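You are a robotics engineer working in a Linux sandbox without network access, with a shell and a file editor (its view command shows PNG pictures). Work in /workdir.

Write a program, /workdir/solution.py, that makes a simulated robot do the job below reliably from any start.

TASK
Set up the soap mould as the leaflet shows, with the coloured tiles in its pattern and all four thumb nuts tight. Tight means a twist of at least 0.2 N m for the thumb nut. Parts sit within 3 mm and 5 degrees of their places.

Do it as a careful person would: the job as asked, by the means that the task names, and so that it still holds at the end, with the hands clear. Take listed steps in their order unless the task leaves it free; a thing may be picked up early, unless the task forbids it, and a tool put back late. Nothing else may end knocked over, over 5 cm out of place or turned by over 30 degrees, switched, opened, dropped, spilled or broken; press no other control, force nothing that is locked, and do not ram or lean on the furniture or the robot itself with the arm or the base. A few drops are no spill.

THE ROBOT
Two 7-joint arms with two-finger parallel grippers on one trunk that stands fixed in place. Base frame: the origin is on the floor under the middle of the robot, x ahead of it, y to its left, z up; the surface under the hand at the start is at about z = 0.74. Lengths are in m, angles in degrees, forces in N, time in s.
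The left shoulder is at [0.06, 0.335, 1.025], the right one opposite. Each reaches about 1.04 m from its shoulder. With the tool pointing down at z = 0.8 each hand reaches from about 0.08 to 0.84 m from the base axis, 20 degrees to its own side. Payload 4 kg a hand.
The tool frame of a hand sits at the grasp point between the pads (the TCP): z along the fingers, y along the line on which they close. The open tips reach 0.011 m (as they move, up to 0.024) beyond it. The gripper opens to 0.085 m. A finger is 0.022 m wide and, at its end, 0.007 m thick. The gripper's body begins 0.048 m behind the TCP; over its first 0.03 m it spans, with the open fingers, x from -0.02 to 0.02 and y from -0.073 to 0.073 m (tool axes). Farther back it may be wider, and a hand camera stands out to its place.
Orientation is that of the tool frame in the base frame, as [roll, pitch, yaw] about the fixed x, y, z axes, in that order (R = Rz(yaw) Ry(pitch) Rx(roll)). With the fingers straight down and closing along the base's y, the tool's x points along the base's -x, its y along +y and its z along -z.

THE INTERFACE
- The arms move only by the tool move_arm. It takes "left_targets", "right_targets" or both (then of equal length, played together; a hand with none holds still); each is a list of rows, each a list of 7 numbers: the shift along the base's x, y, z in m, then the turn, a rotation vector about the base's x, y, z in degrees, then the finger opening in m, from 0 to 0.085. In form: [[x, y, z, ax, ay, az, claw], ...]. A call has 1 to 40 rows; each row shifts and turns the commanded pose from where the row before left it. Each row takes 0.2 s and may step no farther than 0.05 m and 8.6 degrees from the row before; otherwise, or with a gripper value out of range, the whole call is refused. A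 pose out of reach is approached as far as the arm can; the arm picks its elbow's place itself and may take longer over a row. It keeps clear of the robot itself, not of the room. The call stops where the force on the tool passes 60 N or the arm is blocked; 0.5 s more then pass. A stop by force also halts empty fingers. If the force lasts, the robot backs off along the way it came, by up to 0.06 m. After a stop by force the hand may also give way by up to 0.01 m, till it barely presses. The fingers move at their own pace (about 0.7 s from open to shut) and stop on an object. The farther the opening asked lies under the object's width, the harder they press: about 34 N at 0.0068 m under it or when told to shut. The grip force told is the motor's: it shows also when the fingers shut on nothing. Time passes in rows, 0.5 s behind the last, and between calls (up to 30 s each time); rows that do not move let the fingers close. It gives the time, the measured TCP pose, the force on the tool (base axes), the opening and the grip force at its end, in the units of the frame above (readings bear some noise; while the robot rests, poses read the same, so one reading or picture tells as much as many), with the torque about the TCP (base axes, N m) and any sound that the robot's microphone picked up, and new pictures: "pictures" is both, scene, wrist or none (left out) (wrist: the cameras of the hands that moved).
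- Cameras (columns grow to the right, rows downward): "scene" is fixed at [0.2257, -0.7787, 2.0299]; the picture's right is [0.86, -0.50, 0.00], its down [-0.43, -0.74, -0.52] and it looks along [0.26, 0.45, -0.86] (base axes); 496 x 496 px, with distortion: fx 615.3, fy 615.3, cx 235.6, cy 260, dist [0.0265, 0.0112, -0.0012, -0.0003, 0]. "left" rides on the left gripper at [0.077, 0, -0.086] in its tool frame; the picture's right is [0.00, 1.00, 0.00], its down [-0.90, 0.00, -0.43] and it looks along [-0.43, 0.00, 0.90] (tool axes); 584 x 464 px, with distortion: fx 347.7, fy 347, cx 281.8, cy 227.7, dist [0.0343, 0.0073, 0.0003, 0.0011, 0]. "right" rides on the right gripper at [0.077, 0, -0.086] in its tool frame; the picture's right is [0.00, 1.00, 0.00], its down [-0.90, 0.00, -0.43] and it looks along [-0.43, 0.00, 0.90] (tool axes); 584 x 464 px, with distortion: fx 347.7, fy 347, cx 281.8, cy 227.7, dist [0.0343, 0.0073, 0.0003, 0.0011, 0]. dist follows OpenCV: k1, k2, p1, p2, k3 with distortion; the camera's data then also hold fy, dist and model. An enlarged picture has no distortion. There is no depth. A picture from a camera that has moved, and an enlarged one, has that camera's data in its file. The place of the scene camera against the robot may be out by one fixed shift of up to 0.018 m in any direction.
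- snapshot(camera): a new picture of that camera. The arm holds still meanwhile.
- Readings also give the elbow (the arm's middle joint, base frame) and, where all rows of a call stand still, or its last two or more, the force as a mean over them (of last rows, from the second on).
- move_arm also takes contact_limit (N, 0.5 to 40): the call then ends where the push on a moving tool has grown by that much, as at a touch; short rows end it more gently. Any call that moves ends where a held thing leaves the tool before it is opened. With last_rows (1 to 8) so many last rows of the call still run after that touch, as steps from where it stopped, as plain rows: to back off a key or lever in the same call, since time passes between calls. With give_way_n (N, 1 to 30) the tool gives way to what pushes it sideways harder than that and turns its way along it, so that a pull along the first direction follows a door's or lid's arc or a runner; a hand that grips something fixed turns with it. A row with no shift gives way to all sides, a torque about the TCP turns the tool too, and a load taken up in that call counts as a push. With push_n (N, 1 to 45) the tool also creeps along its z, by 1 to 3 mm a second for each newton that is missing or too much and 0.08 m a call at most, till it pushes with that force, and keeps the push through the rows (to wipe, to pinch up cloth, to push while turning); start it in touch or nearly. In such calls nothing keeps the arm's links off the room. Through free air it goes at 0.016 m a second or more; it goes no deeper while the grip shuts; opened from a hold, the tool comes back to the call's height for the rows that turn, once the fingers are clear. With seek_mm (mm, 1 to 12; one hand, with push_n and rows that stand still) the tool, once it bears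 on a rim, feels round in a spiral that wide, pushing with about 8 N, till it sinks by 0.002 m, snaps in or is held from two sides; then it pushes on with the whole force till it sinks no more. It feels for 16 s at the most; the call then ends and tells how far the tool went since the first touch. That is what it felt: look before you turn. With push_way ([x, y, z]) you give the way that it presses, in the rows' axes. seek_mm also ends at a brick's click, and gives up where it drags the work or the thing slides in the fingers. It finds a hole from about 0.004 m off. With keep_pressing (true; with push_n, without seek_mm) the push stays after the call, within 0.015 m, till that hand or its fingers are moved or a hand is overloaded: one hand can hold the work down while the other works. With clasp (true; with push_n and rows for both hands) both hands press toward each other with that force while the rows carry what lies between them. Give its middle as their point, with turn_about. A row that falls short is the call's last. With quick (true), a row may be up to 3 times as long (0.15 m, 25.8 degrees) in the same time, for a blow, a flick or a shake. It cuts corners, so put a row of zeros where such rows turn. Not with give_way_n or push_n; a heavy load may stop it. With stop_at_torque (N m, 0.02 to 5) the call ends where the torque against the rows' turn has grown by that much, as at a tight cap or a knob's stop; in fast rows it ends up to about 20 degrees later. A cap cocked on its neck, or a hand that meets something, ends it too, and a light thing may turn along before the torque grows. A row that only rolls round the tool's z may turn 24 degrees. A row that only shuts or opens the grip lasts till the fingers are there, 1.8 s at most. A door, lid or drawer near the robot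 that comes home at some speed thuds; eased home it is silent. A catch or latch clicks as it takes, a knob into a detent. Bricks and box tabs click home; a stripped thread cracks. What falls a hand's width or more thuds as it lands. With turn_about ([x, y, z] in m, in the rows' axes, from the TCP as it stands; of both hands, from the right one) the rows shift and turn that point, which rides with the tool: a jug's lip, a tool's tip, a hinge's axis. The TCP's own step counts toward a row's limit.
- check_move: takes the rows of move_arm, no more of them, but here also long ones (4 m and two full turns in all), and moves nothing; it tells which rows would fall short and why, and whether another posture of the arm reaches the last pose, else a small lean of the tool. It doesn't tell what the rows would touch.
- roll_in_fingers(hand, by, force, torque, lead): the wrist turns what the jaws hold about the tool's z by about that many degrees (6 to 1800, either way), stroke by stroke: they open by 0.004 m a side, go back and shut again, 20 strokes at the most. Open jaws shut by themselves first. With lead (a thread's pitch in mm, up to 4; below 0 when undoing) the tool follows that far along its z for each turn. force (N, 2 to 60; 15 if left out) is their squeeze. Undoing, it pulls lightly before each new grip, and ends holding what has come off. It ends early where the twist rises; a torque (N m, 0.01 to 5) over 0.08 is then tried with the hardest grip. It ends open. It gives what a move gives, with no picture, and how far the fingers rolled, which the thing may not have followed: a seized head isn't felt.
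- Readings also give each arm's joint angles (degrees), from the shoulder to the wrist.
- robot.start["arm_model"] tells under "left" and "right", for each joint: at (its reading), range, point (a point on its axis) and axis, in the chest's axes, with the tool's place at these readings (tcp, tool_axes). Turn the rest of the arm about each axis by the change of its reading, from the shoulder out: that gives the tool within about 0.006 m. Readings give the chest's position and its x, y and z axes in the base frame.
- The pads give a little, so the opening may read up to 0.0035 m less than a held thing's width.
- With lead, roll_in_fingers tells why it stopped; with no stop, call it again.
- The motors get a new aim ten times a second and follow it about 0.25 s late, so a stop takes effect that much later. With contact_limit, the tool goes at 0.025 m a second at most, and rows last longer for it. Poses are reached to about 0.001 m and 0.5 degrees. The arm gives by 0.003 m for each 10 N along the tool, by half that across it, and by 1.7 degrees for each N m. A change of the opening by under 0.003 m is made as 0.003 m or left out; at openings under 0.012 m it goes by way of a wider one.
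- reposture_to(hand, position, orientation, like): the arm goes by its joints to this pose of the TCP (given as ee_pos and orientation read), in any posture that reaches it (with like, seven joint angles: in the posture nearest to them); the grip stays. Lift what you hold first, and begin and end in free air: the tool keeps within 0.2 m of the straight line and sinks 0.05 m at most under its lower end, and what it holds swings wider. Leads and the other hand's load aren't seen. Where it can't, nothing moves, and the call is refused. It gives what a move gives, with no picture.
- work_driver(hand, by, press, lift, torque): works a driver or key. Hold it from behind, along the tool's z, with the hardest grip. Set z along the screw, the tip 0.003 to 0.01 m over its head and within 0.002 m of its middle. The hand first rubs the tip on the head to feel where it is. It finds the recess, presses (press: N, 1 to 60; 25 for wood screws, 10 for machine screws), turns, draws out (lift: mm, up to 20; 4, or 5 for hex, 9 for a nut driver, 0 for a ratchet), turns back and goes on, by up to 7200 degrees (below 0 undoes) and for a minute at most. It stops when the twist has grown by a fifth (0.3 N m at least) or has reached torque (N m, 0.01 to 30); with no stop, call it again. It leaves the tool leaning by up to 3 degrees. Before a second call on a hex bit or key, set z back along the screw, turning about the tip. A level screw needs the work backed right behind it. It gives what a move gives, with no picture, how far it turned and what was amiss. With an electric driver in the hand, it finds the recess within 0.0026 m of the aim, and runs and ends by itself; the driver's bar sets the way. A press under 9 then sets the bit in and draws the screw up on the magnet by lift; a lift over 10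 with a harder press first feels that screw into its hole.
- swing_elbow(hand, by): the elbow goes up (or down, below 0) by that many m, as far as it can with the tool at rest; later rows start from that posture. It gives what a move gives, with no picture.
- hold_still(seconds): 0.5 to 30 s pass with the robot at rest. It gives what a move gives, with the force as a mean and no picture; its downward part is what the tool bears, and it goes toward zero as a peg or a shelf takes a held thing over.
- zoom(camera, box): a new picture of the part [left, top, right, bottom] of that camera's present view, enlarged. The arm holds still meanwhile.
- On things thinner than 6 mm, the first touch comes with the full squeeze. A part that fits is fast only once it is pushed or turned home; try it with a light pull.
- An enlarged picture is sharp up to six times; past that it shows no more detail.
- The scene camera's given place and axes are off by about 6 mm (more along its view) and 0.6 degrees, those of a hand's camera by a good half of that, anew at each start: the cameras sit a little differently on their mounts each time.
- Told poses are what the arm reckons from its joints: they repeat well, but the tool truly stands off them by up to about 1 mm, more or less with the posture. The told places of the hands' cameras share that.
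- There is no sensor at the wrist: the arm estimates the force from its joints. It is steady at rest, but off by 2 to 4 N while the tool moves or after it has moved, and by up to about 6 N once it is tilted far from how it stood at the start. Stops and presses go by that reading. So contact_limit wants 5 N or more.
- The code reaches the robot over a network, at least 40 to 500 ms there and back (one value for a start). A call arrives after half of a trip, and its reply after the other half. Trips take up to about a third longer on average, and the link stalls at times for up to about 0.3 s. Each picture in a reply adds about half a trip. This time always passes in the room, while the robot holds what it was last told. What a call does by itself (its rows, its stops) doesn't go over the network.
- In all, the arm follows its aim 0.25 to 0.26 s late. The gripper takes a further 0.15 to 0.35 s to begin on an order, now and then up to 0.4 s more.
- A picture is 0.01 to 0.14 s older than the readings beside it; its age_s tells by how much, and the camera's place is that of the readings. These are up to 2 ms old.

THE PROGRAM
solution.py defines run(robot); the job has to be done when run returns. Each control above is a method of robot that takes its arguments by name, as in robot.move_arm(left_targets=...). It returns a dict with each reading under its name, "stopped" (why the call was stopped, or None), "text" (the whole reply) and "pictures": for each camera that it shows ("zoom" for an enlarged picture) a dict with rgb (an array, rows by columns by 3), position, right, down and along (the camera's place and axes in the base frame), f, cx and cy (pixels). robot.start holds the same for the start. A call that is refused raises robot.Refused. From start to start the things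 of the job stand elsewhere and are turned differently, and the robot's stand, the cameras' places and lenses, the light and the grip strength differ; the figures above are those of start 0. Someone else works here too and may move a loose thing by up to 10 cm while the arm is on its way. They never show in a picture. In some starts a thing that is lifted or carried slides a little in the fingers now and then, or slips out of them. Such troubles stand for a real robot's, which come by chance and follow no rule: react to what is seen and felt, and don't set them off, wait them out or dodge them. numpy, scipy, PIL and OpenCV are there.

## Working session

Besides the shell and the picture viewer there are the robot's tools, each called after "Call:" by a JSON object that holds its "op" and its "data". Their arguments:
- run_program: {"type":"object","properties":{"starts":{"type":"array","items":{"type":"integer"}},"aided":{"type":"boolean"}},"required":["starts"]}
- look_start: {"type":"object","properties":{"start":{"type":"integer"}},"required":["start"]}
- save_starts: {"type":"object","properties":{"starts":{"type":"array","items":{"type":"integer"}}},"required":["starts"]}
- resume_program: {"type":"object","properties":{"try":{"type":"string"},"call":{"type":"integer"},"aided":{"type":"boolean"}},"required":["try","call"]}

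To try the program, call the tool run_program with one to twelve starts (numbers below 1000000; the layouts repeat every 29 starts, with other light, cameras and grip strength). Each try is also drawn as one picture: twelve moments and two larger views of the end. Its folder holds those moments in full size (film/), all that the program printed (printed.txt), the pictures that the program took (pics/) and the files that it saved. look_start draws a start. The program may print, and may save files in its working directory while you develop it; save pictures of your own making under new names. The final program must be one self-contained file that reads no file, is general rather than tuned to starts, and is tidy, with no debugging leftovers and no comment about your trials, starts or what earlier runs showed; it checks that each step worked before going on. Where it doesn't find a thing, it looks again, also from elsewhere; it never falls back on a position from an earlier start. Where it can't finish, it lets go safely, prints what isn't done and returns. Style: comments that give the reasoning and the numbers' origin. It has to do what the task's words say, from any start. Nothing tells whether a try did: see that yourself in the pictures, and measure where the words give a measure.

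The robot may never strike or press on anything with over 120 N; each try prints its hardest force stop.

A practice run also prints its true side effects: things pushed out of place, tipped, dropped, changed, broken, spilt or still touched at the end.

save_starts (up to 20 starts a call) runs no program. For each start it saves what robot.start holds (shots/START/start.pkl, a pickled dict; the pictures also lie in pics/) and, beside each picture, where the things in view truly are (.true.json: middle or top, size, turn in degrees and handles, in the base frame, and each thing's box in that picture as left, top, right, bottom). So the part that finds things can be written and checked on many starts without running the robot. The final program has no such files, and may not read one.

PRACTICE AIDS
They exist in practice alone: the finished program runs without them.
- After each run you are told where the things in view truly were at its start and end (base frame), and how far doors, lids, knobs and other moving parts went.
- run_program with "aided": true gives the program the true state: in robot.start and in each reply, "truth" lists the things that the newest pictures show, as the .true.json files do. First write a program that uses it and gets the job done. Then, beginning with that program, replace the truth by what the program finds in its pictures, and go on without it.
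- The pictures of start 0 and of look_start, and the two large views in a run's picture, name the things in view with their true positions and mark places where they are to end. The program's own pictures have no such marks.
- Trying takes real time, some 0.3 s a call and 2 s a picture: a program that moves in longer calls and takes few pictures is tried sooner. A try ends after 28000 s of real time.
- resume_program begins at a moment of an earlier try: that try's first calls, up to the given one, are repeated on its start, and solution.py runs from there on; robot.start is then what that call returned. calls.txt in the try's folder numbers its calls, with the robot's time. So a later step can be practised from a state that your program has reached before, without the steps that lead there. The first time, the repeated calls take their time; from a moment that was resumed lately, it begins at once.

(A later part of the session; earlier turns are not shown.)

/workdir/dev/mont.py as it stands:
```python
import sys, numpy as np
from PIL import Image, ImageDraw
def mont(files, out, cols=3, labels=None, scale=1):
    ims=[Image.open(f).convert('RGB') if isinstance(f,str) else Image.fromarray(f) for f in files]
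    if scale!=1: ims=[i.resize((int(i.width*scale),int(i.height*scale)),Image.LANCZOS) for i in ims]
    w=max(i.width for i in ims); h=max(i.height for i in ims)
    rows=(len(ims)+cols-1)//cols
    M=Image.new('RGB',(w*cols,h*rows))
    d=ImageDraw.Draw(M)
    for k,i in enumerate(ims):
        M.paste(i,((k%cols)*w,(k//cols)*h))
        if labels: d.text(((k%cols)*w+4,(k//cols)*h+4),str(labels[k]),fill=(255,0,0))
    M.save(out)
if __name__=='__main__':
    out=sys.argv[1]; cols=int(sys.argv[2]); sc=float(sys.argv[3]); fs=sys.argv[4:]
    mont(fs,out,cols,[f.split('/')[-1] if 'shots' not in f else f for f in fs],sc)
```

```bash
cd /workdir; cat src/15_find.py src/20_parts.py
```

```text
# --------------------------------------------------------- finding by colour

# Hue, its half width (degrees) and least saturation of each material. They are counted from
# the table's tone, which takes out the cast of the camera and of the light.
TINTS = {"pink": (17, 22, 0.17), "yellow": (-77, 14, 0.3), "green": (-136, 25, 0.2),
         "blue": (125, 25, 0.2), "wood": (-48, 13, 0.16), "brown": (-29, 12, 0.15),
         "brass": (-72, 20, 0.3)}


def tinted(tone, tint):
    """From 1 where a tone surely is of a material to -1 where it surely is not."""
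    red, blue, bright = np.moveaxis(tone, -1, 0)
    saturation = np.hypot(red, blue)
    if tint in TINTS:
        hue, width, least = TINTS[tint]
        off = np.abs(wrap(np.degrees(np.arctan2(blue, red)) - hue))
        sure = np.minimum((width - off) / 4, (saturation - least) / 0.03)
    else:
        # Grey and white things are less green than the table, and mostly brighter.
        sure = (0.6 * red + 0.5 * blue + 0.06 * np.clip(bright, -0.2, 1) - 0.04) / 0.012
        if tint == "white":
            sure = np.minimum(sure, np.minimum((0.17 - saturation) / 0.03, (bright + 0.45) / 0.1))
        else:
            sure = np.maximum(sure, np.maximum((saturation - 0.1) / 0.03, (-0.9 - bright) / 0.1))
    return np.clip(sure, -1, 1).astype(np.float32)


class Outline:
    """Probes on the edges of a convex prism (mm), to tell how well it covers a patch of colour."""

    def __init__(self, corners, low, high):
        corners = np.c_[corners, np.zeros(len(corners))]
        walls = unit(np.cross(np.roll(corners, -1, 0) - corners, UP))
        probes = []
        for a, b, wall, before in zip(corners, np.roll(corners, -1, 0), walls, np.roll(walls, 1, 0)):
            n = int(np.clip(norm(b - a) / 15, 1, 4))
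            for k, (z, lid) in itertools.product(range(n), ((low, -UP), (high, UP))):
                probes.append((a + (b - a) * (k + 0.5) / n + z * UP, wall, lid))
            probes.append((a + (low + high) / 2 * UP, wall, before))
        points, self.one, self.other = np.array(probes).transpose(1, 0, 2)
        self.points = points * MM
        self.middle = np.array([0, 0, low + high]) / 2 * MM
        self.half = np.abs(self.points - self.middle).max(0)

    def match(self, masks, R, t, margin):
        """For poses (R, t): the summed step from colour inside to none outside, and its most."""
        out = unit(self.one + self.other) * margin
        inner = self.points - np.clip(out, -0.8 * self.half, 0.8 * self.half)
        world = np.r_[inner, self.points + out] @ R.transpose(0, 2, 1) + t[:, None]
        total, most = np.zeros((2, len(t)))
        for view, mask in masks:
            eye = np.einsum("ni,nij->nj", view.eye - t, R)
            # The edges between a face that is turned to the camera and one that is not.
            rim = np.not_equal(*[eye @ n.T > (self.points * n).sum(1) for n in (self.one, self.other)])
            inside, outside = np.split(sample(mask, view.pixels(world)), 2, 1)
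            total += ((inside - outside) * rim).sum(1)
            most += ((np.abs(inside) + np.abs(outside)) * rim).sum(1)
        return total, most


def climb(score, poses, steps, rng):
    """Improve each row of poses by random trials with shrinking steps."""
    for shrink in 0.72 ** np.arange(10):
        trials = poses[:, None] + rng.normal(0, shrink, (len(poses), 40, len(steps))) * steps
        trials[:, 0] = poses
        best = score(trials.reshape(-1, len(steps))).reshape(len(poses), -1).argmax(1)
        poses = trials[np.arange(len(poses)), best]
    return poses


def distinct(poses, scores, count, apart):
    """Indices of the best poses whose places lie apart from one another."""
    kept = []
    while len(kept) < count and scores.max() > -np.inf:
        kept.append(scores.argmax())
        scores = np.where(np.hypot(*(poses[:, :2] - poses[kept[-1], :2]).T) < apart, -np.inf, scores)
    return kept


def propose(masks, outline, rest, allowed, lift=0.0, tilt=0.0):
    """Likely poses of a thing in masks (view, image), as (pose, goodness, summed match).

    rest: how it is turned as it lies; allowed(points): where it may be;
    lift, tilt: how far (m, degrees) it may be off lying flat on the table."""
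    rng = np.random.default_rng(0)
    height = TABLE + np.abs(rest[2]) @ outline.half
    seeds = np.concatenate([view.on_level(np.argwhere(mask > 0.5)[::3, ::-1], height + lift / 2)
                            for view, mask in masks])
    seeds = seeds[allowed(seeds)]
    if not len(seeds):
        return []
    masks = [(view, mask) for view, mask in masks if view.inside(view.pixels(seeds[::7])).any()]
    bounds = np.array([(0, -tilt, -tilt), (lift, tilt, tilt)])

    def frames(poses):
        # A pose is x, y, heading, lift and two tilts; a tilt raises the thing by itself.
        up, roll, pitch = np.clip(poses[:, 3:], *bounds).T
        R = Rotation.from_euler("xyz", np.c_[roll, pitch, poses[:, 2]], degrees=True).as_matrix() @ rest
        middle = np.c_[poses[:, :2], TABLE + np.abs(R[:, 2]) @ outline.half + up]
        return R, middle - R @ outline.middle

    def scorer(margin):
        soft = [(view, cv2.GaussianBlur(mask, (0, 0), 0.5 * margin * view.f[0] / (view.eye[2] - TABLE)))
                for view, mask in masks]
        return lambda poses: outline.match(soft, *frames(poses), margin)[0]

    size = outline.half.max()
    n = int(np.clip(len(seeds), 1000, 5000))
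    poses = np.c_[seeds[rng.integers(len(seeds), size=n), :2], rng.uniform(0, 180, n),
                  rng.uniform(*bounds, (n, 3)) * (1, 0.5, 0.5)]
    coarse, fine = scorer(3 * MM + size / 20), scorer(2.5 * MM)
    poses = poses[distinct(poses, coarse(poses), 14, 0.018)]
    steps = np.r_[size / 6, size / 6, 10, bounds[1] / 4]
    poses = climb(coarse, poses, steps, rng)
    poses = climb(fine, poses[distinct(poses, coarse(poses), 7, 0.012)], steps / 4, rng)
    R, t = frames(poses)
    total, most = outline.match(masks, R, t, 2.5 * MM)
    # A thing that shows with only a few probes must not pass for a good match.
    return [(frame(t[k], R[k]), total[k] / (most[k] + 6), total[k]) for k in distinct(poses, total, 7, 0.012)]


# ------------------------------------------------------------------- parts
# Sizes in mm, measured on close pictures of the kit. Each part has its origin in the
# middle of its foot, x along its length and z up; the fingers close along its y.

TABLE = 0.74
DECK = 14.0                     # top of the base
RIM = DECK + 40.0               # top of the boards that stand on it
STUDS = [(x, y) for x in (-110.0, 110.0) for y in (-72.5, 72.5)]
STUD_TOP = 65.0
POCKETS = [(x, y) for y in (31.0, -31.0) for x in (-69.0, -23.0, 23.0, 69.0)]
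GROOVES = [(-95.4, 11.0), (-46.0, 5.0), (0.0, 5.0), (46.0, 5.0), (95.4, 11.0)]   # place, width
COLOURS = ("pink", "yellow", "green", "blue")


def base_shape():
    shape = Shape(6)
    shape.loop(rectangle(131.15, 91.1), DECK)
    shape.loop(rectangle(132, 92), 0, wall=1)
    shape.solid((-131.1, -91.1, 0), (131.1, 91.1, DECK - 3.5))
    for x, y in POCKETS:
        shape.loop(rectangle(21.5, 29.55, x, y), DECK)
        shape.loop(rectangle(21.5, 29.55, x, y), DECK - 3.4, wall=-1)
    for x, y in STUDS:
        shape.ring(x, y, STUD_TOP, 2, n=12)
        shape.post(x, y, RIM + 1, STUD_TOP - 2, 2.9)
    return shape


def side_shape():
    shape = Shape(5)
    notches = [(x + k * width / 2, y) for x, width in GROOVES[::-1]
               for k, y in ((1, 10), (1, 5), (-1, 5), (-1, 10))]
    shape.prism([(-120, -10), (120, -10), (120, 10), *notches, (-120, 10)], 0, 40)
    shape.solid((-120, -10, 0), (120, 5, 40))
    ends = [120, *(x for x, y in notches if y == 10), -120]
    for a, b in zip(ends[::2], ends[1::2]):
        shape.solid((a, 4, 0), (b, 10, 40))
    for x in (-110, 110):
        shape.ring(x, -2.5, 40, 3.6, n=12)
    return shape


def board_shape(length, thickness, slots=(), upward=True):
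    """A board 40 high; its slots are 5 wide and 20 deep, with a bevel of 2 at the mouth."""
    shape = Shape(4)
    level = (lambda z: z) if upward else (lambda z: 40 - z)
    cuts = [(x + dx, z) for x in slots[::-1]
            for dx, z in ((4.5, 40), (2.5, 38), (2.5, 20), (-2.5, 20), (-2.5, 38), (-4.5, 40))]
    a, t = length / 2, thickness / 2
    outline = [(-a, 0), (a, 0), (a, 40), *cuts, (-a, 40)]
    shape.prism([(x, level(z)) for x, z in outline], -t, t, axis=1)
    shape.solid((-a, -t, level(0)), (a, t, level(20)))
    ends = [-a, *(x + dx for x in slots for dx in (-2.5, 2.5)), a]
    for x0, x1 in zip(ends[::2], ends[1::2]):
        shape.solid((x0, -t, level(0)), (x1, t, level(40)))
    return shape


def tile_shape(colour):
    """A plate with a boss on it; each colour has a boss of its own form."""
    shape = Shape(3)
    shape.prism(rectangle(28, 20), 0, 7.2)
    shape.solid((-28, -20, 0), (28, 20, 7.2))
    if colour in ("yellow", "green"):
        a, b = (11.8, 11.8) if colour == "yellow" else (19.7, 10.3)
        shape.ring(0, 0, 18.2, a, b)
        shape.ring(0, 0, 7.2, a, b, wall=1)
        core = 0.7 * a, 0.7 * b
    else:
        hexagon = [(-11.2, -9.6), (11.2, -9.6), (19.8, 0), (11.2, 9.6), (-11.2, 9.6), (-19.8, 0)]
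        corners = np.array(hexagon) if colour == "pink" else rectangle(17.7, 10)
        shape.loop(corners, 18.2)
        shape.loop(corners, 7.2, wall=1)
        core = np.abs(corners[0])
    shape.solid((-core[0], -core[1], 7), (*core, 18.2))
    return shape


NUT_HEIGHT = 15.0


def nut_shape():
    """A knurled head, 26 across and 10 high, on a collar."""
    shape = Shape(3)
    shape.ring(0, 0, NUT_HEIGHT, 12.55, n=32)
    shape.ring(0, 0, 5, 12.6, n=32, wall=1)
    shape.ring(0, 0, NUT_HEIGHT, 3.35, n=24)
    shape.solid((-8.7, -8.7, 0), (8.7, 8.7, NUT_HEIGHT))
    return shape


def rack_shape():
    shape = Shape(6)
    shape.prism(rectangle(82, 114.5), 0, 8)
    shape.solid((-82, -114.5, 0), (82, 114.5, 8))
    for x in (-13, 67):
        shape.solid((x - 6, -114.5, 8), (x + 6, 114.5, 18))
    for y in (-68, 68):
        shape.solid((-80, y - 11, 8), (-58, y + 11, 18))
    return shape


class Kind:
    """A sort of part: its size and edges, and how it is gripped.

    width: between the pads; depth: of the finger tips under its top;
    offsets: places along its length where it may be gripped."""

    def __init__(self, name, size, shape, width=0, depth=0, offsets=(0,), colour=None):
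        self.name, self.shape, self.colour = name, shape, colour
        self.size, self.offsets = np.array(size) * MM, np.array(offsets) * MM
        self.width, self.depth = width * MM, depth * MM
        self.hull = box((-size[0] / 2, -size[1] / 2, 0), (size[0] / 2, size[1] / 2, size[2]))


BASE = Kind("base", (264, 184, DECK), base_shape())
RACK = Kind("rack", (164, 229, 8), rack_shape())
SIDE = Kind("grooved side", (240, 20, 40), side_shape(), 20, 22)
END = Kind("end board", (129, 10, 40), board_shape(129, 10), 10, 22)
SHORT = Kind("short divider", (129, 4, 40), board_shape(129, 4, (0,)), 4, 22)
# The long divider is gripped between two slots, since the short ones pass through these.
LONG = Kind("long divider", (179, 4, 40), board_shape(179, 4, (-46, 0, 46), False), 4, 20, (-23, 23))
NUT = Kind("nut", (26, 26, NUT_HEIGHT), nut_shape(), 26, 10)
TILES = {colour: Kind("tile", (56, 40, 18.5), tile_shape(colour), width, 10, colour=colour)
         for colour, width in zip(COLOURS, (20, 24, 21, 20))}


class Part:
    """A thing on the table. seat is its pose on the base once it is fitted."""

    def __init__(self, kind, pose):
        self.kind, self.pose, self.seat = kind, pose, None

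    def __str__(self):
        return f"{self.kind.colour} tile" if self.kind.colour else self.kind.name

    @property
    def middle(self):
        return put(self.pose, self.kind.hull[0][:3, 3])

    @property
    def solids(self):
        return moved(self.pose, self.kind.shape.boxes)

    @property
    def bulk(self):
        """The boxes that a hand has to keep clear of."""
        if self.kind is BASE:
            studs = [box((x - 3, y - 3, 0), (x + 3, y + 3, STUD_TOP)) for x, y in STUDS]
            return moved(self.pose, [self.kind.hull, *studs])
        if self.kind is RACK or self.kind.colour:
            return self.solids
        return moved(self.pose, [self.kind.hull])
```

```bash
cd /workdir; cat src/30_arm.py
```

```text
# -------------------------------------------------------------------- arms

POINT_DOWN = np.diag([-1.0, 1.0, -1.0])   # fingers down, camera on the robot's side
WRIST = 0.3095      # TCP to the wrist joint (arm model)
REACH = 0.722       # shoulder to wrist: 0.735 fully stretched, less a margin for the elbow
LENS = frame((0.077, 0, -0.086), unit(np.array([[0, 1, 0], [-0.9025, 0, -0.4307],
                                                [-0.4307, 0, 0.9025]])).T)


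class Trouble(Exception):
    """A step did not work out; the text says how."""


def leaning(twist, lean=(0.0, 0.0)):
    """Tool axes: turned about the vertical, then the tips swung along lean (x, y; degrees)."""
    swing = Rotation.from_rotvec([lean[1], -lean[0], 0], degrees=True).as_matrix()
    return swing @ turn("z", twist) @ POINT_DOWN


def twist_and_lean(T):
    z = T[:3, 2]
    lean = unit(z[:2]) * np.degrees(np.arccos(np.clip(-z[2], -1, 1)))
    return heading(POINT_DOWN @ leaning(0, lean).T @ T[:3, :3] @ POINT_DOWN), lean


def tip_depth(opening):
    """How far the finger tips reach past the TCP: they swing on links of 57 mm."""
    return float(np.sqrt(57.15 ** 2 - (opening / MM / 2 - 5.9) ** 2) - 32.8) * MM


def hand_boxes(opening):
    """The hand in the tool frame: pads, their brackets and links, then body and camera."""
    w, tip = opening / MM / 2, tip_depth(opening) / MM
    fingers = [((-11, w, tip - 37.5), (11, w + 7, tip)),
               ((-10, w + 7, tip - 40), (10, w + 14, tip - 8)),
               ((-20, w, tip - 70), (20, w + 22, tip - 39)),
               ((-14, w + 22, tip - 95), (14, min(w + 50, 73), tip - 48))]
    return [*(box(np.multiply(a, (1, k, 1)), np.multiply(b, (1, k, 1))) for a, b in fingers for k in (1, -1)),
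            box((-20, -50, -78), (20, 50, -48)), box((-50, -50, -310), (50, 50, -78)),
            box((45, -25, -200), (110, 25, -72))]


def pad_shape(opening):
    """The edges of the two pads that the hand's own camera shows."""
    shape = Shape(2)
    root = tip_depth(opening) / MM - 37.3
    for k in (-1, 1):
        inner, rubber, outer = k * (opening / MM / 2 + np.array([0, 1.55, 6.6]))
        for x, y in ((-11.1, inner), (10.8, rubber), (10.8, outer)):
            shape.line((x, y, root + 2), (x, y, root + 30))
        # The tip is rounded: its outline lies 34.45 from the root.
        for x, z in ((10.8, root), (10.5, root + 34.45)):
            shape.line((x, rubber, z), (x, outer - k, z), step=0.5)
        shape.line((-9, inner, root), (9, inner, root))
    return shape


class Arm:
    """One arm: keeps the commanded pose and turns poses into rows."""

    def __init__(self, link, hand):
        self.link, self.hand = link, hand
        self.side = 1 if hand == "left" else -1
        self.shoulder = np.array(link.last["chest position"]) + (0.06, 0.335 * self.side, 0)
        self.aim = self.pose
        self.claw = min(self.opening, 0.085)
        self.mount = LENS          # the camera in the tool frame
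        self.wide = self.view(link.last["pictures"][hand])

    def reading(self, name):
        return np.array(self.link.last[f"{self.hand}_{name}"], float)

    @property
    def pose(self):
        rot = Rotation.from_euler("xyz", self.reading("orientation"), degrees=True)
        return frame(self.reading("ee_pos"), rot.as_matrix())

    @property
    def opening(self):
        return float(self.reading("grip_width"))

    @property
    def force(self):
        return self.reading("contact_force")

    def stretch(self, T):
        return norm(T[:3, 3] - WRIST * T[:3, 2] - self.shoulder)

    def bearing(self, point):
        d = np.asarray(point)[:2] - self.shoulder[:2]
        return np.degrees(np.arctan2(d[1], d[0]))

    def wound(self, T):
        """Twist of T counted from the middle of the last joint's range (+-175 degrees).

        In the middle the camera faces away from the forearm, which comes in
        about 15 degrees from the side, as the elbow is carried outward."""
        return wrap(twist_and_lean(T)[0] - self.bearing(T[:3, 3]) - 165 * self.side)

    def reaches(self, T, margin=0.0):
        return self.stretch(T) < REACH - margin and abs(self.wound(T)) < 145

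    def rows(self, T, claw, step, rate=8.0):
        """Rows from the commanded pose to T; the wrist turns the way its joint allows."""
        (t0, l0), (t1, l1) = twist_and_lean(self.aim), twist_and_lean(T)
        middle = self.bearing(T[:3, 3]) + 165 * self.side
        t1 = middle + wrap(t1 - middle)
        t0 = self.twist + wrap(t0 - self.twist)
        if abs(wrap(t1 - t0)) < 12 and abs(t0 - middle) < 200:
            t1 = t0 + wrap(t1 - t0)
        angle = abs(t1 - t0) + norm(l1 - l0)
        n = int(max(1, np.ceil(norm(T[:3, 3] - self.aim[:3, 3]) / step), np.ceil(angle / rate)))
        # A lean that is the same within the hand at both ends turns with it: the load stays level.
        swept = (t1 - t0) * (norm(turn("z", t1 - t0)[:2, :2] @ l0 - l1) < 6)
        l1 = turn("z", -swept)[:2, :2] @ l1
        rows, start = [], self.aim
        for k in np.arange(1, n + 1) / n:
            lean = turn("z", k * swept)[:2, :2] @ (l0 + k * (l1 - l0))
            to = frame(start[:3, 3] + k * (T[:3, 3] - start[:3, 3]), leaning(t0 + k * (t1 - t0), lean))
            spin = Rotation.from_matrix(to[:3, :3] @ self.aim[:3, :3].T).as_rotvec(degrees=True)
            rows.append([*(to[:3, 3] - self.aim[:3, 3]), *spin, claw])
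            self.aim = to
        self.twist = t1
        return rows

    def play(self, rows, **options):
        """Run rows; returns why the arm was stopped, or None."""
        for i in range(0, len(rows), 40):
            part = [[float(x) for x in row] for row in rows[i:i + 40]]
            stopped = self.link.call("move_arm", **{f"{self.hand}_targets": part}, **options)["stopped"]
            if stopped:
                break
        if stopped or "push_n" in options:
            self.aim = self.pose
        return stopped

    def go(self, *poses, claw=None, step=0.045, rest=0, **options):
        """Move through poses; returns why the arm was stopped, or None."""
        self.claw = self.claw if claw is None else claw
        joint = self.reading("joint angles")[6]
        self.twist = self.bearing(self.aim[:3, 3]) + self.side * (165 - joint)
        rows = [row for T in poses for row in self.rows(T, self.claw, step)]
        return self.play(rows + [[0, 0, 0, 0, 0, 0, self.claw]] * rest, **options)

    def settle(self, T, within=0.4 * MM):
        """Go to T and take off what the measured pose misses.

        The joints stick and slip by about 0.3 mm and 0.2 degrees in every move, so
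        each further miss is taken off by a smaller share."""
        for gain in (1.0, 1.0, 0.6, 0.4):
            miss = T[:3, 3] - self.pose[:3, 3]
            spin = Rotation.from_matrix(T[:3, :3] @ self.pose[:3, :3].T).as_rotvec()
            note("settle", S(np.r_[miss, spin]))  #dev
            # A turn counts by what it does to the end of a board, 0.1 m away.
            if max(norm(miss * (1, 1, 0.3)), 0.1 * norm(spin * (0.4, 0.4, 1))) < within:
                break
            rot = Rotation.from_rotvec(gain * spin).as_matrix()
            self.move(frame(self.aim[:3, 3] + gain * miss, rot @ self.aim[:3, :3]), rest=1)

    def move(self, *poses, **options):
        """Like go, for a way that ought to be free."""
        stopped = self.go(*poses, **options)
        if stopped:
            raise Trouble(f"the {self.hand} arm was stopped: {stopped}")

    def grip(self, opening):
        self.claw = opening
        self.play([[0, 0, 0, 0, 0, 0, opening]])

    def view(self, picture):
        fingers = moved(self.pose, hand_boxes(self.opening)[:8], 0.5 * MM)
        return View(picture, self.pose @ self.mount, fingers)

    def calibrate(self, views):
        """Find how the camera truly sits, from the open fingers in some of its views."""
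        tools = [view.pose @ inv(self.mount) for view in views]
        own = [copy.copy(view) for view in views]
        for view in own:
            view.pose, view.fingers = self.mount, ()
        pads, T = pad_shape(self.opening), np.eye(4)
        for doubt in (spread((9, 9, 14), 1.3), spread(2, 1)):
            T = fit(own, pads, T, doubt)[0]
        T, share, _ = fit(own, pads, T, spread(2, 1), search=False)
        self.mount = inv(T) @ self.mount
        for view, tool in zip(views, tools):
            view.pose = tool @ self.mount
        return share

    def look(self, box=None):
        if box is None:
            return self.view(self.link.call("snapshot", camera=self.hand)["pictures"][self.hand])
        return self.view(self.link.call("zoom", camera=self.hand, box=[int(x) for x in box])["pictures"]["zoom"])

    def close_up(self, points, margin=25):
        """An enlarged view of the part of the picture that holds some points."""
        at = self.wide.pixels(points, self.pose @ self.mount)
        size = self.wide.size
        low, high = np.clip(at.min(0) - margin, 0, size), np.clip(at.max(0) + margin, 0, size)
        half = size * np.clip(((high - low) / size).max(), 1 / 5, 1) / 2
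        middle = np.clip((low + high) / 2, half, size - half)
        return self.look([*(middle - half), *(middle + half)])

    def facing(self, point, rot, distance, row=0.0):
        """Tool pose whose camera sees a point from a distance, row degrees below the middle."""
        camera = rot @ LENS[:3, :3]
        ray = camera @ turn("x", -row) @ UP
        return frame(np.asarray(point) - distance * ray - rot @ LENS[:3, 3], rot)


class Link:
    """The robot's calls, with the newest readings kept."""

    def __init__(self, robot):
        self.robot, self.last = robot, dict(robot.start)

    def call(self, name, **arguments):
        try:
            reply = getattr(self.robot, name)(**arguments)
        except self.robot.Refused as refusal:
            raise Trouble(f"{name} was refused: {refusal}") from None
        self.last.update(reply)
        return reply
```

```bash
cd /workdir; cat src/60_job.py dev/main4.py dev/harness.py dev/mk dev/data.py dev/lib.py
```

```text
# ---------------------------------------------------------------- handling

CRUISE = TABLE + 0.085      # hand and load travel above this: the nuts on their studs reach 0.071


def lowest(boxes):
    return min(T[2, 3] - np.abs(T[2, :3]) @ half for T, half in boxes)


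class Grip:
    """A way to hold a part: the tool's pose in the part's frame, and the finger openings."""

    def __init__(self, kind, offset, twist, lean, play):
        rot = turn("z", twist) @ turn("y", lean) @ POINT_DOWN
        # A leaning pad reaches down with its corner, so its middle stays higher.
        tips = np.array([offset, 0, kind.size[2] - kind.depth + 0.010 * abs(np.sin(np.radians(lean)))])
        self.tool = frame(tips - rot[:, 2] * tip_depth(kind.width), rot)
        self.width, self.open, self.lean = kind.width, kind.width + 2 * play, lean


class Bench:
    """The two arms and what is known of the things on the table."""

    def __init__(self, robot):
        self.link = Link(robot)
        self.arms = [Arm(self.link, hand) for hand in HANDS]
        self.parts, self.base, self.rack = [], None, None
        self.furniture = []

    def things(self, *but):
        return [p for p in (self.base, self.rack, *self.parts) if p is not None and p not in but]

    def obstacles(self, point, *but, within=0.33):
        return self.furniture + [b for p in self.things(*but) if norm(p.middle - point) < within for b in p.bulk]

    def screens(self, *but):
        return [b for p in self.things(*but) for b in moved(np.eye(4), p.solids, -0.15 * MM)]

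    def room(self, tool, opening, *but):
        """Clearance of a hand from the table and from all things but the named ones."""
        hand = moved(tool, hand_boxes(opening))
        return min(clearance(hand, self.obstacles(tool[:3, 3], *but)), lowest(hand) - TABLE + 2 * MM)

    def raised(self, tool, load=()):
        """The tool pose lifted as far as it takes to clear all things."""
        low = lowest(moved(tool, [*hand_boxes(0.03), *load]))
        return shifted(tool, UP * max(0.0, CRUISE - low))

    def park(self, arm):
        home = frame((0.38, 0.5 * arm.side, 1.08), leaning(90 * arm.side))
        if norm(arm.aim[:3, 3] - home[:3, 3]) > 0.01:
            arm.go(self.raised(arm.aim), home)

    def travel(self, arm, goal, claw=None, load=()):
        for other in self.arms:
            if other is not arm:
                self.park(other)
        path = [self.raised(arm.aim, load), self.raised(goal, load), goal]
        stopped = arm.go(*path, claw=claw, rest=2)
        if stopped:
            raise Trouble(f"the {arm.hand} arm was stopped on its way: {stopped}")

    def plans(self, part, places):
        """Ways (arm, grip, place) to take a part and set it at one of the places, best first."""
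        kind, found = part.kind, []
        twists = range(0, 360, 30) if kind is NUT else (0, 180)
        for arm, offset, twist, lean in itertools.product(
                self.arms, kind.offsets, twists, (0, 12, -12, 24, -24, 36, -36)):
            grip = Grip(kind, offset, twist, lean, 7 * MM)
            take = part.pose @ grip.tool
            load = moved(inv(grip.tool), [kind.hull])
            if not (arm.reaches(take) and arm.reaches(self.raised(take, load))):
                continue
            room = self.room(take, grip.open, part)
            for place in places:
                give = place @ grip.tool
                if arm.reaches(give) and arm.reaches(self.raised(give, load)):
                    least = min(room, self.room(give, grip.width + 8 * MM, part))
                    if least > 1.5 * MM:
                        cost = (abs(lean) + (abs(arm.wound(take)) + abs(arm.wound(give))) / 30
                                - min(least, 8 * MM) / MM + 10 * arm.stretch(give))
                        found.append((cost, arm, grip, place))
        return [plan[1:] for plan in sorted(found, key=lambda plan: plan[0])]

    def pick(self, arm, part, grip):
        take = part.pose @ grip.tool
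        self.travel(arm, self.raised(take @ frame((0, 0, -0.06))), claw=0.085)
        view = arm.look()
        T, share, n = fit([view], part.kind.shape, part.pose, spread((4, 4, 1), (0, 0, 3)), self.screens(part))
        note("pick", part, S(gap(part.pose, T)), share, n)  #dev
        part.pose = T
        take = part.pose @ grip.tool
        arm.go(take @ frame((0, 0, -0.045)), claw=grip.open, rest=2)
        stopped = arm.go(shifted(take, arm.aim[:3, 3] - arm.pose[:3, 3]), contact_limit=10)
        arm.go(claw=0.0, rest=1)
        note("grip", stopped, arm.opening)  #dev
        arm.held = inv(take) @ part.pose
        note('take err', S(gap(take, arm.pose)))  #dev
        arm.go(shifted(arm.aim, UP * 0.02), step=0.01)

    def in_hand(self, arm, part, view):
        loose = 3 if part.kind.colour else 0.3
        T, share, n = fit([view], part.kind.shape, arm.pose @ arm.held,
                          spread((2, 0.5, 1), (0.3, 2, loose)), search=True)
        note("in hand", S(gap(arm.pose @ arm.held, T)), share, n)  #dev
        arm.held = inv(arm.pose) @ T
        part.pose = T

    def mould(self):
        return BASE.shape.joined([(p.kind.shape, p.seat) for p in self.parts if p.seat is not None])

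    def set_base(self, T):
        self.base.pose = T
        for p in self.parts:
            if p.seat is not None:
                p.pose = T @ p.seat

    def sight_base(self, view, load=(), doubt=3):
        T, share, n = fit([view], self.mould(), self.base.pose, spread((doubt, doubt, 1), (0, 0, doubt / 3)), load)
        note("base", S(gap(self.base.pose, T)), share, n)  #dev
        self.set_base(T)

    def sight_fitted(self, views, part, load=()):
        T, share, n = fit(views, part.kind.shape, part.pose, spread((1, 1, 0.2), (0, 0, 0.5)), [*self.screens(part), *load])
        note("fitted", part, S(gap(part.pose, T)), share, n)  #dev
        part.pose, part.seat = T, inv(self.base.pose) @ T

def S(d): return np.round(np.asarray(d)*[1e3,1e3,1e3,57.3,57.3,57.3],2)
def from_truth(b,robot):
    tr=robot.start['truth']; parts=[]
    shorts=[t for t in tr if 'short' in t['name']]
    for t in tr:
        n=t['name']; c=t['centre']; z=t['foot_top_z'][0]
        if 'base' in n: b.base=Part(BASE,flat(c[0],c[1],z,t['yaw']))
        if 'tile' in n: parts.append(Part(TILES['pink'],flat(c[0],c[1],z,t['yaw']+90)))
        if 'side' in n: parts.append(Part(SIDE,flat(c[0],c[1],z,t['yaw'])))
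        if 'end' in n:
            parts.append(Part(END,flat(c[0],c[1],z,t['yaw']+90))); parts[-1].skip=t['tilt']>2
        if 'short' in n: parts.append(Part(SHORT,flat(c[0],c[1],z,t['yaw'])))
    yaw=shorts[0]['yaw']; m=sorted(shorts,key=lambda t:put(inv(flat(0,0,0,yaw)),t['centre'])[1])[1]
    R=flat(*m['centre'][:2],TABLE,m['yaw'])@frame((-.027,.042,0))
    b.rack=Part(RACK,R); parts.append(Part(LONG,R@flat(-.069,0,.008,90)))
    b.parts=parts
    views={}
    for a in b.arms:
        vs=[]
        for y in (.46,.23,0):
            b.travel(a,a.facing((0.6,y*a.side,TABLE),leaning(90*a.side,(0,-12*a.side)),.42,-13.5),claw=.085); vs.append(a.look())
        note('calib',a.calibrate(vs),S(gap(LENS,a.mount))); views[a.hand]=vs
    b.travel(a,frame((.62,-.1,1.08),leaning(0,(30,0)))); a.look()
    allv=views['left']+views['right']
    for p in parts:
        if p.kind is SIDE:
            r=[fit(views['left'],SIDE.shape,p.pose@flat(0,0,0,k),spread((2,2,1),(0,0,1))) for k in (0,180)]
            note('side',[x[1] for x in r]); p.pose=max(r,key=lambda x:x[1])[0]
        if p.kind.colour:
            v=sorted([v for v in allv if v.sees(p.middle[None])[0]],key=lambda v:norm(v.eye-p.middle))
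            if v:
                rgb=sample(v[0].rgb,v[0].pixels(p.middle[None]))[0]; R_,G_,B_=rgb
                c='blue' if B_>R_*1.2 and B_>G_ else 'green' if G_>R_*1.15 else 'yellow' if G_>B_*1.3 else 'pink'
                p.kind=TILES[c]

def seats(kind):
    if kind is SIDE: return [[flat(0,k*.070,.0147,90+90*k)] for k in (1,-1)]
    if kind is END: return [[flat(x,0,.0147,a) for a in (90,-90)] for x in (-.0954,.0954)]
    if kind is SHORT: return [[flat(x,0,.0147,a) for a in (90,-90)] for x in (-.046,0,.046)]
    if kind is LONG: return [[flat(0,0,.0147,a) for a in (0,180)]]
    return [[flat(x*MM,y*MM,.0117,a) for a in (90,-90)] for x,y in POCKETS]

CROSS=[(0,1.5),(0,0),(2.2,0),(-2.2,0),(0,0),(0,-1.2),(0,0)]
RING=[(1.6,0),(0,1.6),(-1.6,0),(0,-1.6),(1.6,0),(0,0)]
WAY={SIDE:(50.3,0,RING),END:(40,-2.5,CROSS),SHORT:(40,-2.5,CROSS),LONG:(40,0,[(2.2,0),(-2.2,0),(0,0)])}
def fit_part(b,parts,options):
    places=[b.base.pose@s for s in options]
    for part in parts:
        pl=b.plans(part,places)
        if pl: break
    else: note('no plan'); return False
    arm,grip,place=pl[0]; seat=options[[i for i,p in enumerate(places) if p is place][0]]
    note('=====',part,arm.hand,grip.lean); part.skip=True
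    kind=part.kind
    take=part.pose@grip.tool
    arm.aim=arm.pose
    b.travel(arm,b.raised(take@frame((0,0,-.05))),claw=grip.open)
    T,share,n=fit([arm.look()],kind.shape,part.pose,spread((4,4,1),(0,0,3)),b.screens(part))
    note('pick',S(gap(part.pose,T)),share,n)
    if share<.5: note('MOVED?'); arm.move(shifted(arm.aim,UP*.15),claw=.085); arm.look(); return False
    part.pose=T; take=T@grip.tool; arm.aim=arm.pose
    arm.move(take@frame((0,0,-.035)))
    st=arm.go(shifted(take,arm.aim[:3,3]-arm.pose[:3,3]),contact_limit=10)
    arm.grip(0.); note('grip',st,arm.opening,S(gap(take,arm.pose)))
    if abs(arm.opening-grip.width)>.003: note('BAD GRIP'); arm.look(); arm.grip(grip.open); arm.move(shifted(arm.aim,UP*.1)); arm.look(); return False
    e=gap(take,arm.pose); arm.held=inv(grip.tool@frame((e[0],0,e[2])))
    arm.look()
    load=moved(arm.held,[kind.hull])
    entry,aside,pattern=WAY.get(kind,(3,0,RING)); entry*=MM
    def tool(h,x=0,y=0): return b.base.pose@seat@frame((x*MM,y*MM,h))@inv(arm.held)
    height=lambda: (inv(b.base.pose@seat)@arm.pose@arm.held)[2,3]
    arm.aim=arm.pose
    arm.move(shifted(arm.aim,UP*.02),step=.01)
    b.travel(arm,b.raised(tool(0),load),load=load)
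    v=arm.look()
    T,share,n=fit([v],kind.shape,arm.pose@arm.held,spread((4,.5,6),(.3,5,3 if kind.colour else .3)))
    note('in hand',S(gap(arm.pose@arm.held,T)),share,n,'w',arm.opening)
    if kind.colour: arm.held=inv(arm.pose)@T
    part.pose=arm.pose@arm.held
    b.sight_base(v,part.solids)
    arm.aim=arm.pose
    arm.settle(tool(entry+.008,0,aside))
    top=arm.aim; h0=height()
    st=arm.go(shifted(top,-UP*(h0-entry+.0035)),step=.0015,contact_limit=7)
    note('land',bool(st),(height()-entry)*1e3,arm.force)
    R=(b.base.pose@seat)[:3,:3]
    mid=frame([*top[:2,3],arm.aim[2,3]-(.0025 if st else 0)],top[:3,:3]); 
    path=[mid]+[shifted(mid,R@np.array([x,y-aside,-1.5*(k+1)/len(pattern)])*MM) for k,(x,y) in enumerate(pattern)]
    arm.go(*path,step=.0011)
    note('swept',(height()-entry)*1e3,'lag',(arm.pose[2,3]-arm.aim[2,3])*1e3,arm.force,S(gap(tool(height()),arm.pose)))
    if entry>.01:
        st=arm.go(shifted(arm.aim,-UP*(height()-.004)),step=.004,contact_limit=10)
        if not st: st=arm.go(shifted(arm.aim,-UP*(height()+.004)),step=.0015,contact_limit=10)
    note('bottom',bool(st),height()*1e3,arm.force)
    if height()>.003: note('HIGH'); arm.look()
    if kind in (SIDE,END):
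        out=unit((b.base.pose@seat)[:3,3]*[1,1,0]-b.base.pose[:3,3]*[1,1,0])
        arm.go(shifted(arm.aim,(UP*.003 if not st else 0)+out*.0018),step=.001)
    arm.grip(grip.width+.010)
    arm.aim=arm.pose
    arm.move(b.raised(shifted(arm.aim,UP*.06)),rest=1)
    part.seat=seat; part.pose=b.base.pose@seat
    v=arm.look(); b.sight_base(v)
    T,share,n=fit([v],kind.shape,part.pose,spread((2,2,2),(2,2,1)),b.screens(part)); note('fitted',S(gap(part.pose,T)),share,n)
    return True

def run(robot):
    b=Bench(robot); from_truth(b,robot)
    for kind in (None,SIDE,END,SHORT,LONG):
        for o in seats(kind):
            parts=[p for p in b.parts if (p.kind is kind or kind is None and p.kind.colour) and not getattr(p,'skip',0)]
            try: ok=fit_part(b,parts,o)
            except Trouble as t:
                note('TROUBLE',t); ok=False
                for a in b.arms:
                    if a.claw==0: a.look(); a.aim=a.pose; a.go(shifted(a.aim,UP*.12),claw=.085); a.look()
            if not ok and kind in (SIDE,SHORT): break
        if not ok and kind in (SIDE,SHORT): break
    for a in b.arms: b.park(a)
    checkpoint(b)


# ---- dev harness
import pickle as _pickle, time as _time
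class _Spy:
    def __init__(s,robot):
        s._r=robot; s.start=robot.start; s.Refused=robot.Refused; s.n=0; s.f=open('calls.log','w'); s.last=dict(robot.start); s.tag=''
        _pickle.dump(dict(robot.start),open('start.pkl','wb'))
    def __getattr__(s,name):
        def f(**k):
            r=getattr(s._r,name)(**k); s.n+=1; s.last.update(r)
            h='left' if ('left_targets' in k or k.get('hand')=='left' or k.get('camera')=='left') else 'right'
            o={a:(b if not a.endswith('targets') else len(b)) for a,b in k.items()}
            L=s.last
            s.f.write(f"{s.n} t={L['time_s']} {name} {o} -> {L[h+'_ee_pos']} {L[h+'_orientation']} F{L[h+'_contact_force']} T{L[h+'_ft_torque']} w{L[h+'_grip_width']} g{L[h+'_grip_force']} q7={L[h+'_joint angles'][6]} {r.get('stopped') or ''}")
            ex={a:b for a,b in r.items() if a not in s.start and a not in('truth',) and 'allow a turn' not in a}
            s.f.write(f" {ex if ex else ''}\n"); s.f.flush()
            for c,p in r.get('pictures',{}).items():
                p=dict(p); p['hand']=h; p['r']={a:b for a,b in L.items() if a not in('pictures','text','arm_model')}
                p['png']=cv2.imencode('.png',p.pop('rgb'))[1]
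                _pickle.dump(p,open(f'p{s.n:04d}.pkl','wb'))
            return r
        return f
_run=run
_spy=None
def note(*a):
    _spy.f.write('   # '+' '.join(str(np.round(x,2 if np.abs(x).max()>1.2 or np.size(x)==3 else 4).tolist() if isinstance(x,(np.ndarray,np.floating,float)) else x) for x in a)+'\n'); _spy.f.flush()
def run(robot):
    global _spy
    _spy=_Spy(robot); t=_time.time()
    try: _run(_spy)
    finally: note('real time',_time.time()-t)
class _P(_pickle.Pickler):
    def persistent_id(s,o):
        if isinstance(o,Kind): return ('k',o.name,o.colour)
        if isinstance(o,Link): return ('l',)
        if isinstance(o,type) and globals().get(o.__name__) is o and o.__name__ in ('Bench','Arm','Part','View','Grip','Shape','Job','Leaflet','Sight'): return ('c',o.__name__)
def checkpoint(b):
    with open(f'state{_spy.n:04d}.pkl','wb') as f: _P(f).dump(b)
    note('checkpoint',_spy.n)
def restore(robot,path):
    link=Link(robot)
    class U(_pickle.Unpickler):
        def persistent_load(s,p):
            if p[0]=='l': return link
            if p[0]=='c': return globals()[p[1]]
            return TILES[p[2]] if p[2] else [k for k in (BASE,RACK,SIDE,END,SHORT,LONG,NUT) if k.name==p[1]][0]
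    return U(open(path,'rb')).load()
#!/bin/sh
cd /workdir; cat src/[0-8]*.py "$@" dev/harness.py > solution.py; python -m py_compile solution.py && rm -rf __pycache__
from lib import *
import json
def truth(k): return json.load(open(f'/workdir/shots/{k%29}/pics/000_scene.true.json'))['things']
def survey(n):
    d=(glob.glob(f'/workdir/runs/008_start{n}')+glob.glob(f'/workdir/runs/019_start{n}')+glob.glob(f'/workdir/runs/02*_start{n}'))[0]
    fs=sorted(glob.glob(d+'/p*.pkl'))[:7]; cache=f'/workdir/dev/cache/m{n}.pkl'
    if not os.path.exists(cache):
        os.makedirs('/workdir/dev/cache',exist_ok=True); vs=[load(f) for f in fs]
        pickle.dump({h:calib([v for v in vs if v.hand==h][:3])[0] for h in HANDS},open(cache,'wb'))
    M=pickle.load(open(cache,'rb'))
    vs=[load(f,M[pickle.load(open(f,'rb'))['hand']]) for f in fs]
    return vs,M,d
def balance(vs):
    g=np.array([(x,y,TABLE) for x in np.arange(.48,.84,.01) for y in np.arange(-.6,.6,.01)])
    for h in HANDS:
        own=[v for v in vs if v.hand==h]
        for v in own: v.table=np.zeros(3)
        s=np.concatenate([sample(v.tone,v.pixels(g[v.sees(g)])) for v in own[:3]]); ref=np.median(s,0)
        for _ in range(3): ref=np.median(s[np.abs(s-ref)[:,:2].max(1)<.05],0)
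        for v in own: v.table=ref
import glob,pickle,sys,os
for _f in sorted(glob.glob('/workdir/src/[0-8]*.py')): exec(compile(open(_f).read(),_f,'exec'))
sys.path.insert(0,'/workdir/dev')
from mont import mont
def load(f,mount=LENS):
    p=pickle.load(open(f,'rb'))
    if 'png' in p: p['rgb']=cv2.imdecode(p['png'],1)
    r=p['r']; h=p['hand']; w=r[h+'_grip_width']; tool=frame(r[h+'_ee_pos'],Rotation.from_euler('xyz',r[h+'_orientation'],degrees=True).as_matrix())
    v=View(p,tool@mount,moved(tool,hand_boxes(w)[:8],.5*MM)); v.r=r; v.hand=h; v.opening=w; v.tool=tool
    v.told=frame(p['position'],np.c_[p['right'],p['down'],p['along']])
    return v
def note(*a): pass
def draw(v,items,sc=2,others=(),img=None):
    im=cv2.resize(v.rgb.astype(np.uint8),None,fx=sc,fy=sc,interpolation=cv2.INTER_CUBIC) if img is None else img
    for sh,T in items:
        P,D=sh.shown(v,T,others)
        for u in v.pixels(put(T,P)):
            cv2.circle(im,(int(round(((u[0]+.5)*sc-.5)*16)),int(round(((u[1]+.5)*sc-.5)*16))),14,(255,0,0),-1,cv2.LINE_AA,4)
    return im
def bundle(obs,make,x0,sig,iters=(4,3,2,1.5,1,1),verbose=True,names=None):
    """obs: list of views; make(x)-> list per view of (shape,T,camera pose). shape point count must be constant in x"""
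    x=np.array(x0,float); sig=np.array(sig,float)
    for win in iters:
        cur=make(x); data=[]
        for v,(sh,T,cam) in zip(obs,cur):
            v.pose=cam; pr=Probe(v,sh,T,(),10)
            idx=[np.argmin(np.abs(sh.points-p).sum(1)) for p in pr.P]
            ok=np.array([np.abs(sh.points[i]-p).sum()<1e-9 for i,p in zip(idx,pr.P)])
            pl,w=pr.peaks(np.zeros(len(pr.P)),win); data.append((pr,np.array(idx),pl,w*ok))
        def res(y,raw=False):
            out=[]
            for v,(sh,T,cam),(pr,idx,pl,w) in zip(obs,make(y*sig+x0),data):
                e=((v.pixels(put(T,sh.points[idx]),cam)-pr.at)*pr.normal).sum(1)-pl
                out.append(e*np.sqrt(w) if not raw else e[w>0.3])
            return out if raw else np.concatenate(out+[y*0.5])
        s=least_squares(res,(x-x0)/sig,loss='cauchy',f_scale=win*0.6,diff_step=None,max_nfev=8)
        x=s.x*sig+x0
    if verbose: print('med|res|',[round(float(np.median(np.abs(e))),2) for e in res(s.x,True)])
    for v,(sh,T,cam) in zip(obs,make(x)): v.pose=cam
    return x

np.set_printoptions(suppress=True,linewidth=200)
def show(d): return (np.asarray(d)*[1e3,1e3,1e3,57.3,57.3,57.3]).round(2)
def calib(vs):
    class A: pass
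    a=A(); a.mount=LENS; a.opening=vs[0].opening; sh=Arm.calibrate(a,vs); return a.mount,sh
```

```bash
cd /workdir; cat dev/mont.py dev/t_cls.py dev/pv.py; ls runs | tr '\n' ' '; ls dev/v; ls shots/0/pics; cd dev; python -c "
from lib import *
ims=[cv2.imread(f'/workdir/shots/{n}/pics/000_scene.png')[60:420,40:496] for n in range(12)]
r=[np.hstack(ims[i:i+4]) for i in range(0,12,4)]
cv2.imwrite('v/a.png',np.vstack(r))"
```

```text
import sys, numpy as np
from PIL import Image, ImageDraw
def mont(files, out, cols=3, labels=None, scale=1):
    ims=[Image.open(f).convert('RGB') if isinstance(f,str) else Image.fromarray(f) for f in files]
    if scale!=1: ims=[i.resize((int(i.width*scale),int(i.height*scale)),Image.LANCZOS) for i in ims]
    w=max(i.width for i in ims); h=max(i.height for i in ims)
    rows=(len(ims)+cols-1)//cols
    M=Image.new('RGB',(w*cols,h*rows))
    d=ImageDraw.Draw(M)
    for k,i in enumerate(ims):
        M.paste(i,((k%cols)*w,(k//cols)*h))
        if labels: d.text(((k%cols)*w+4,(k//cols)*h+4),str(labels[k]),fill=(255,0,0))
    M.save(out)
if __name__=='__main__':
    out=sys.argv[1]; cols=int(sys.argv[2]); sc=float(sys.argv[3]); fs=sys.argv[4:]
    mont(fs,out,cols,[f.split('/')[-1] if 'shots' not in f else f for f in fs],sc)
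from data import *
ims=[]
C={'any':(90,90,90),'white':(255,255,255),'pink':(255,0,200),'green':(0,200,0),'blue':(0,0,255),'brown':(120,40,0),'wood':(255,150,50),'brass':(200,200,120),'yellow':(255,255,0)}
for n,i in [tuple(map(int,a.split(':'))) for a in sys.argv[1:]]:
    vs,M,d=survey(n); balance(vs); v=vs[i]; t=v.tone; o=np.zeros(v.rgb.shape,np.uint8)
    for k,c in C.items(): o[tinted(t,k)>0]=c
    o[v.covered([])]=(0,60,60); ims+=[v.rgb.astype(np.uint8),o]
mont(ims,'v/a.png',4,None,scale=.75)
# pv.py run:n1,n2 run:a-b ... : montage of saved pictures
from lib import *
ims=[];names=[]
for arg in sys.argv[1:]:
    r,a=arg.split(':'); d=glob.glob(f'/workdir/runs/{r.replace("_","_start")}*')[0]
    fs=sorted(glob.glob(d+'/p*.pkl'))
    if '-' in a: lo,hi=map(int,a.split('-')); fs=[f for f in fs if lo<=int(f[-8:-4])<=hi]
    else: fs=[f for f in fs if str(int(f[-8:-4])) in a.split(',')]
    ims+=[cv2.imdecode(pickle.load(open(f,'rb'))['png'],1) for f in fs]; names+=[r+':'+f[-8:-4] for f in fs]
mont(ims,'/workdir/dev/v/a.png',3 if len(ims)<7 else 4,names,scale=1 if len(ims)<4 else .75)
003_start0 004_start0 005_start0 006_start0 007_start0 008_start29 008_start30 008_start31 008_start32 008_start33 008_start34 008_start35 008_start36 008_start37 008_start38 008_start39 008_start40 009_start61 009_start65 009_start72 010_start0 011_start0 012_start0 013_start0 014_start0 015_start0 016_start0 017_start0 018_start0 019_start41 019_start42 019_start43 019_start44 019_start45 019_start46 019_start47 019_start48 019_start49 019_start50 019_start51 019_start52 a.png
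b.png
000_left.json
000_left.png
000_left.true.json
000_right.json
000_right.png
000_right.true.json
000_scene.json
000_scene.png
000_scene.true.json
```

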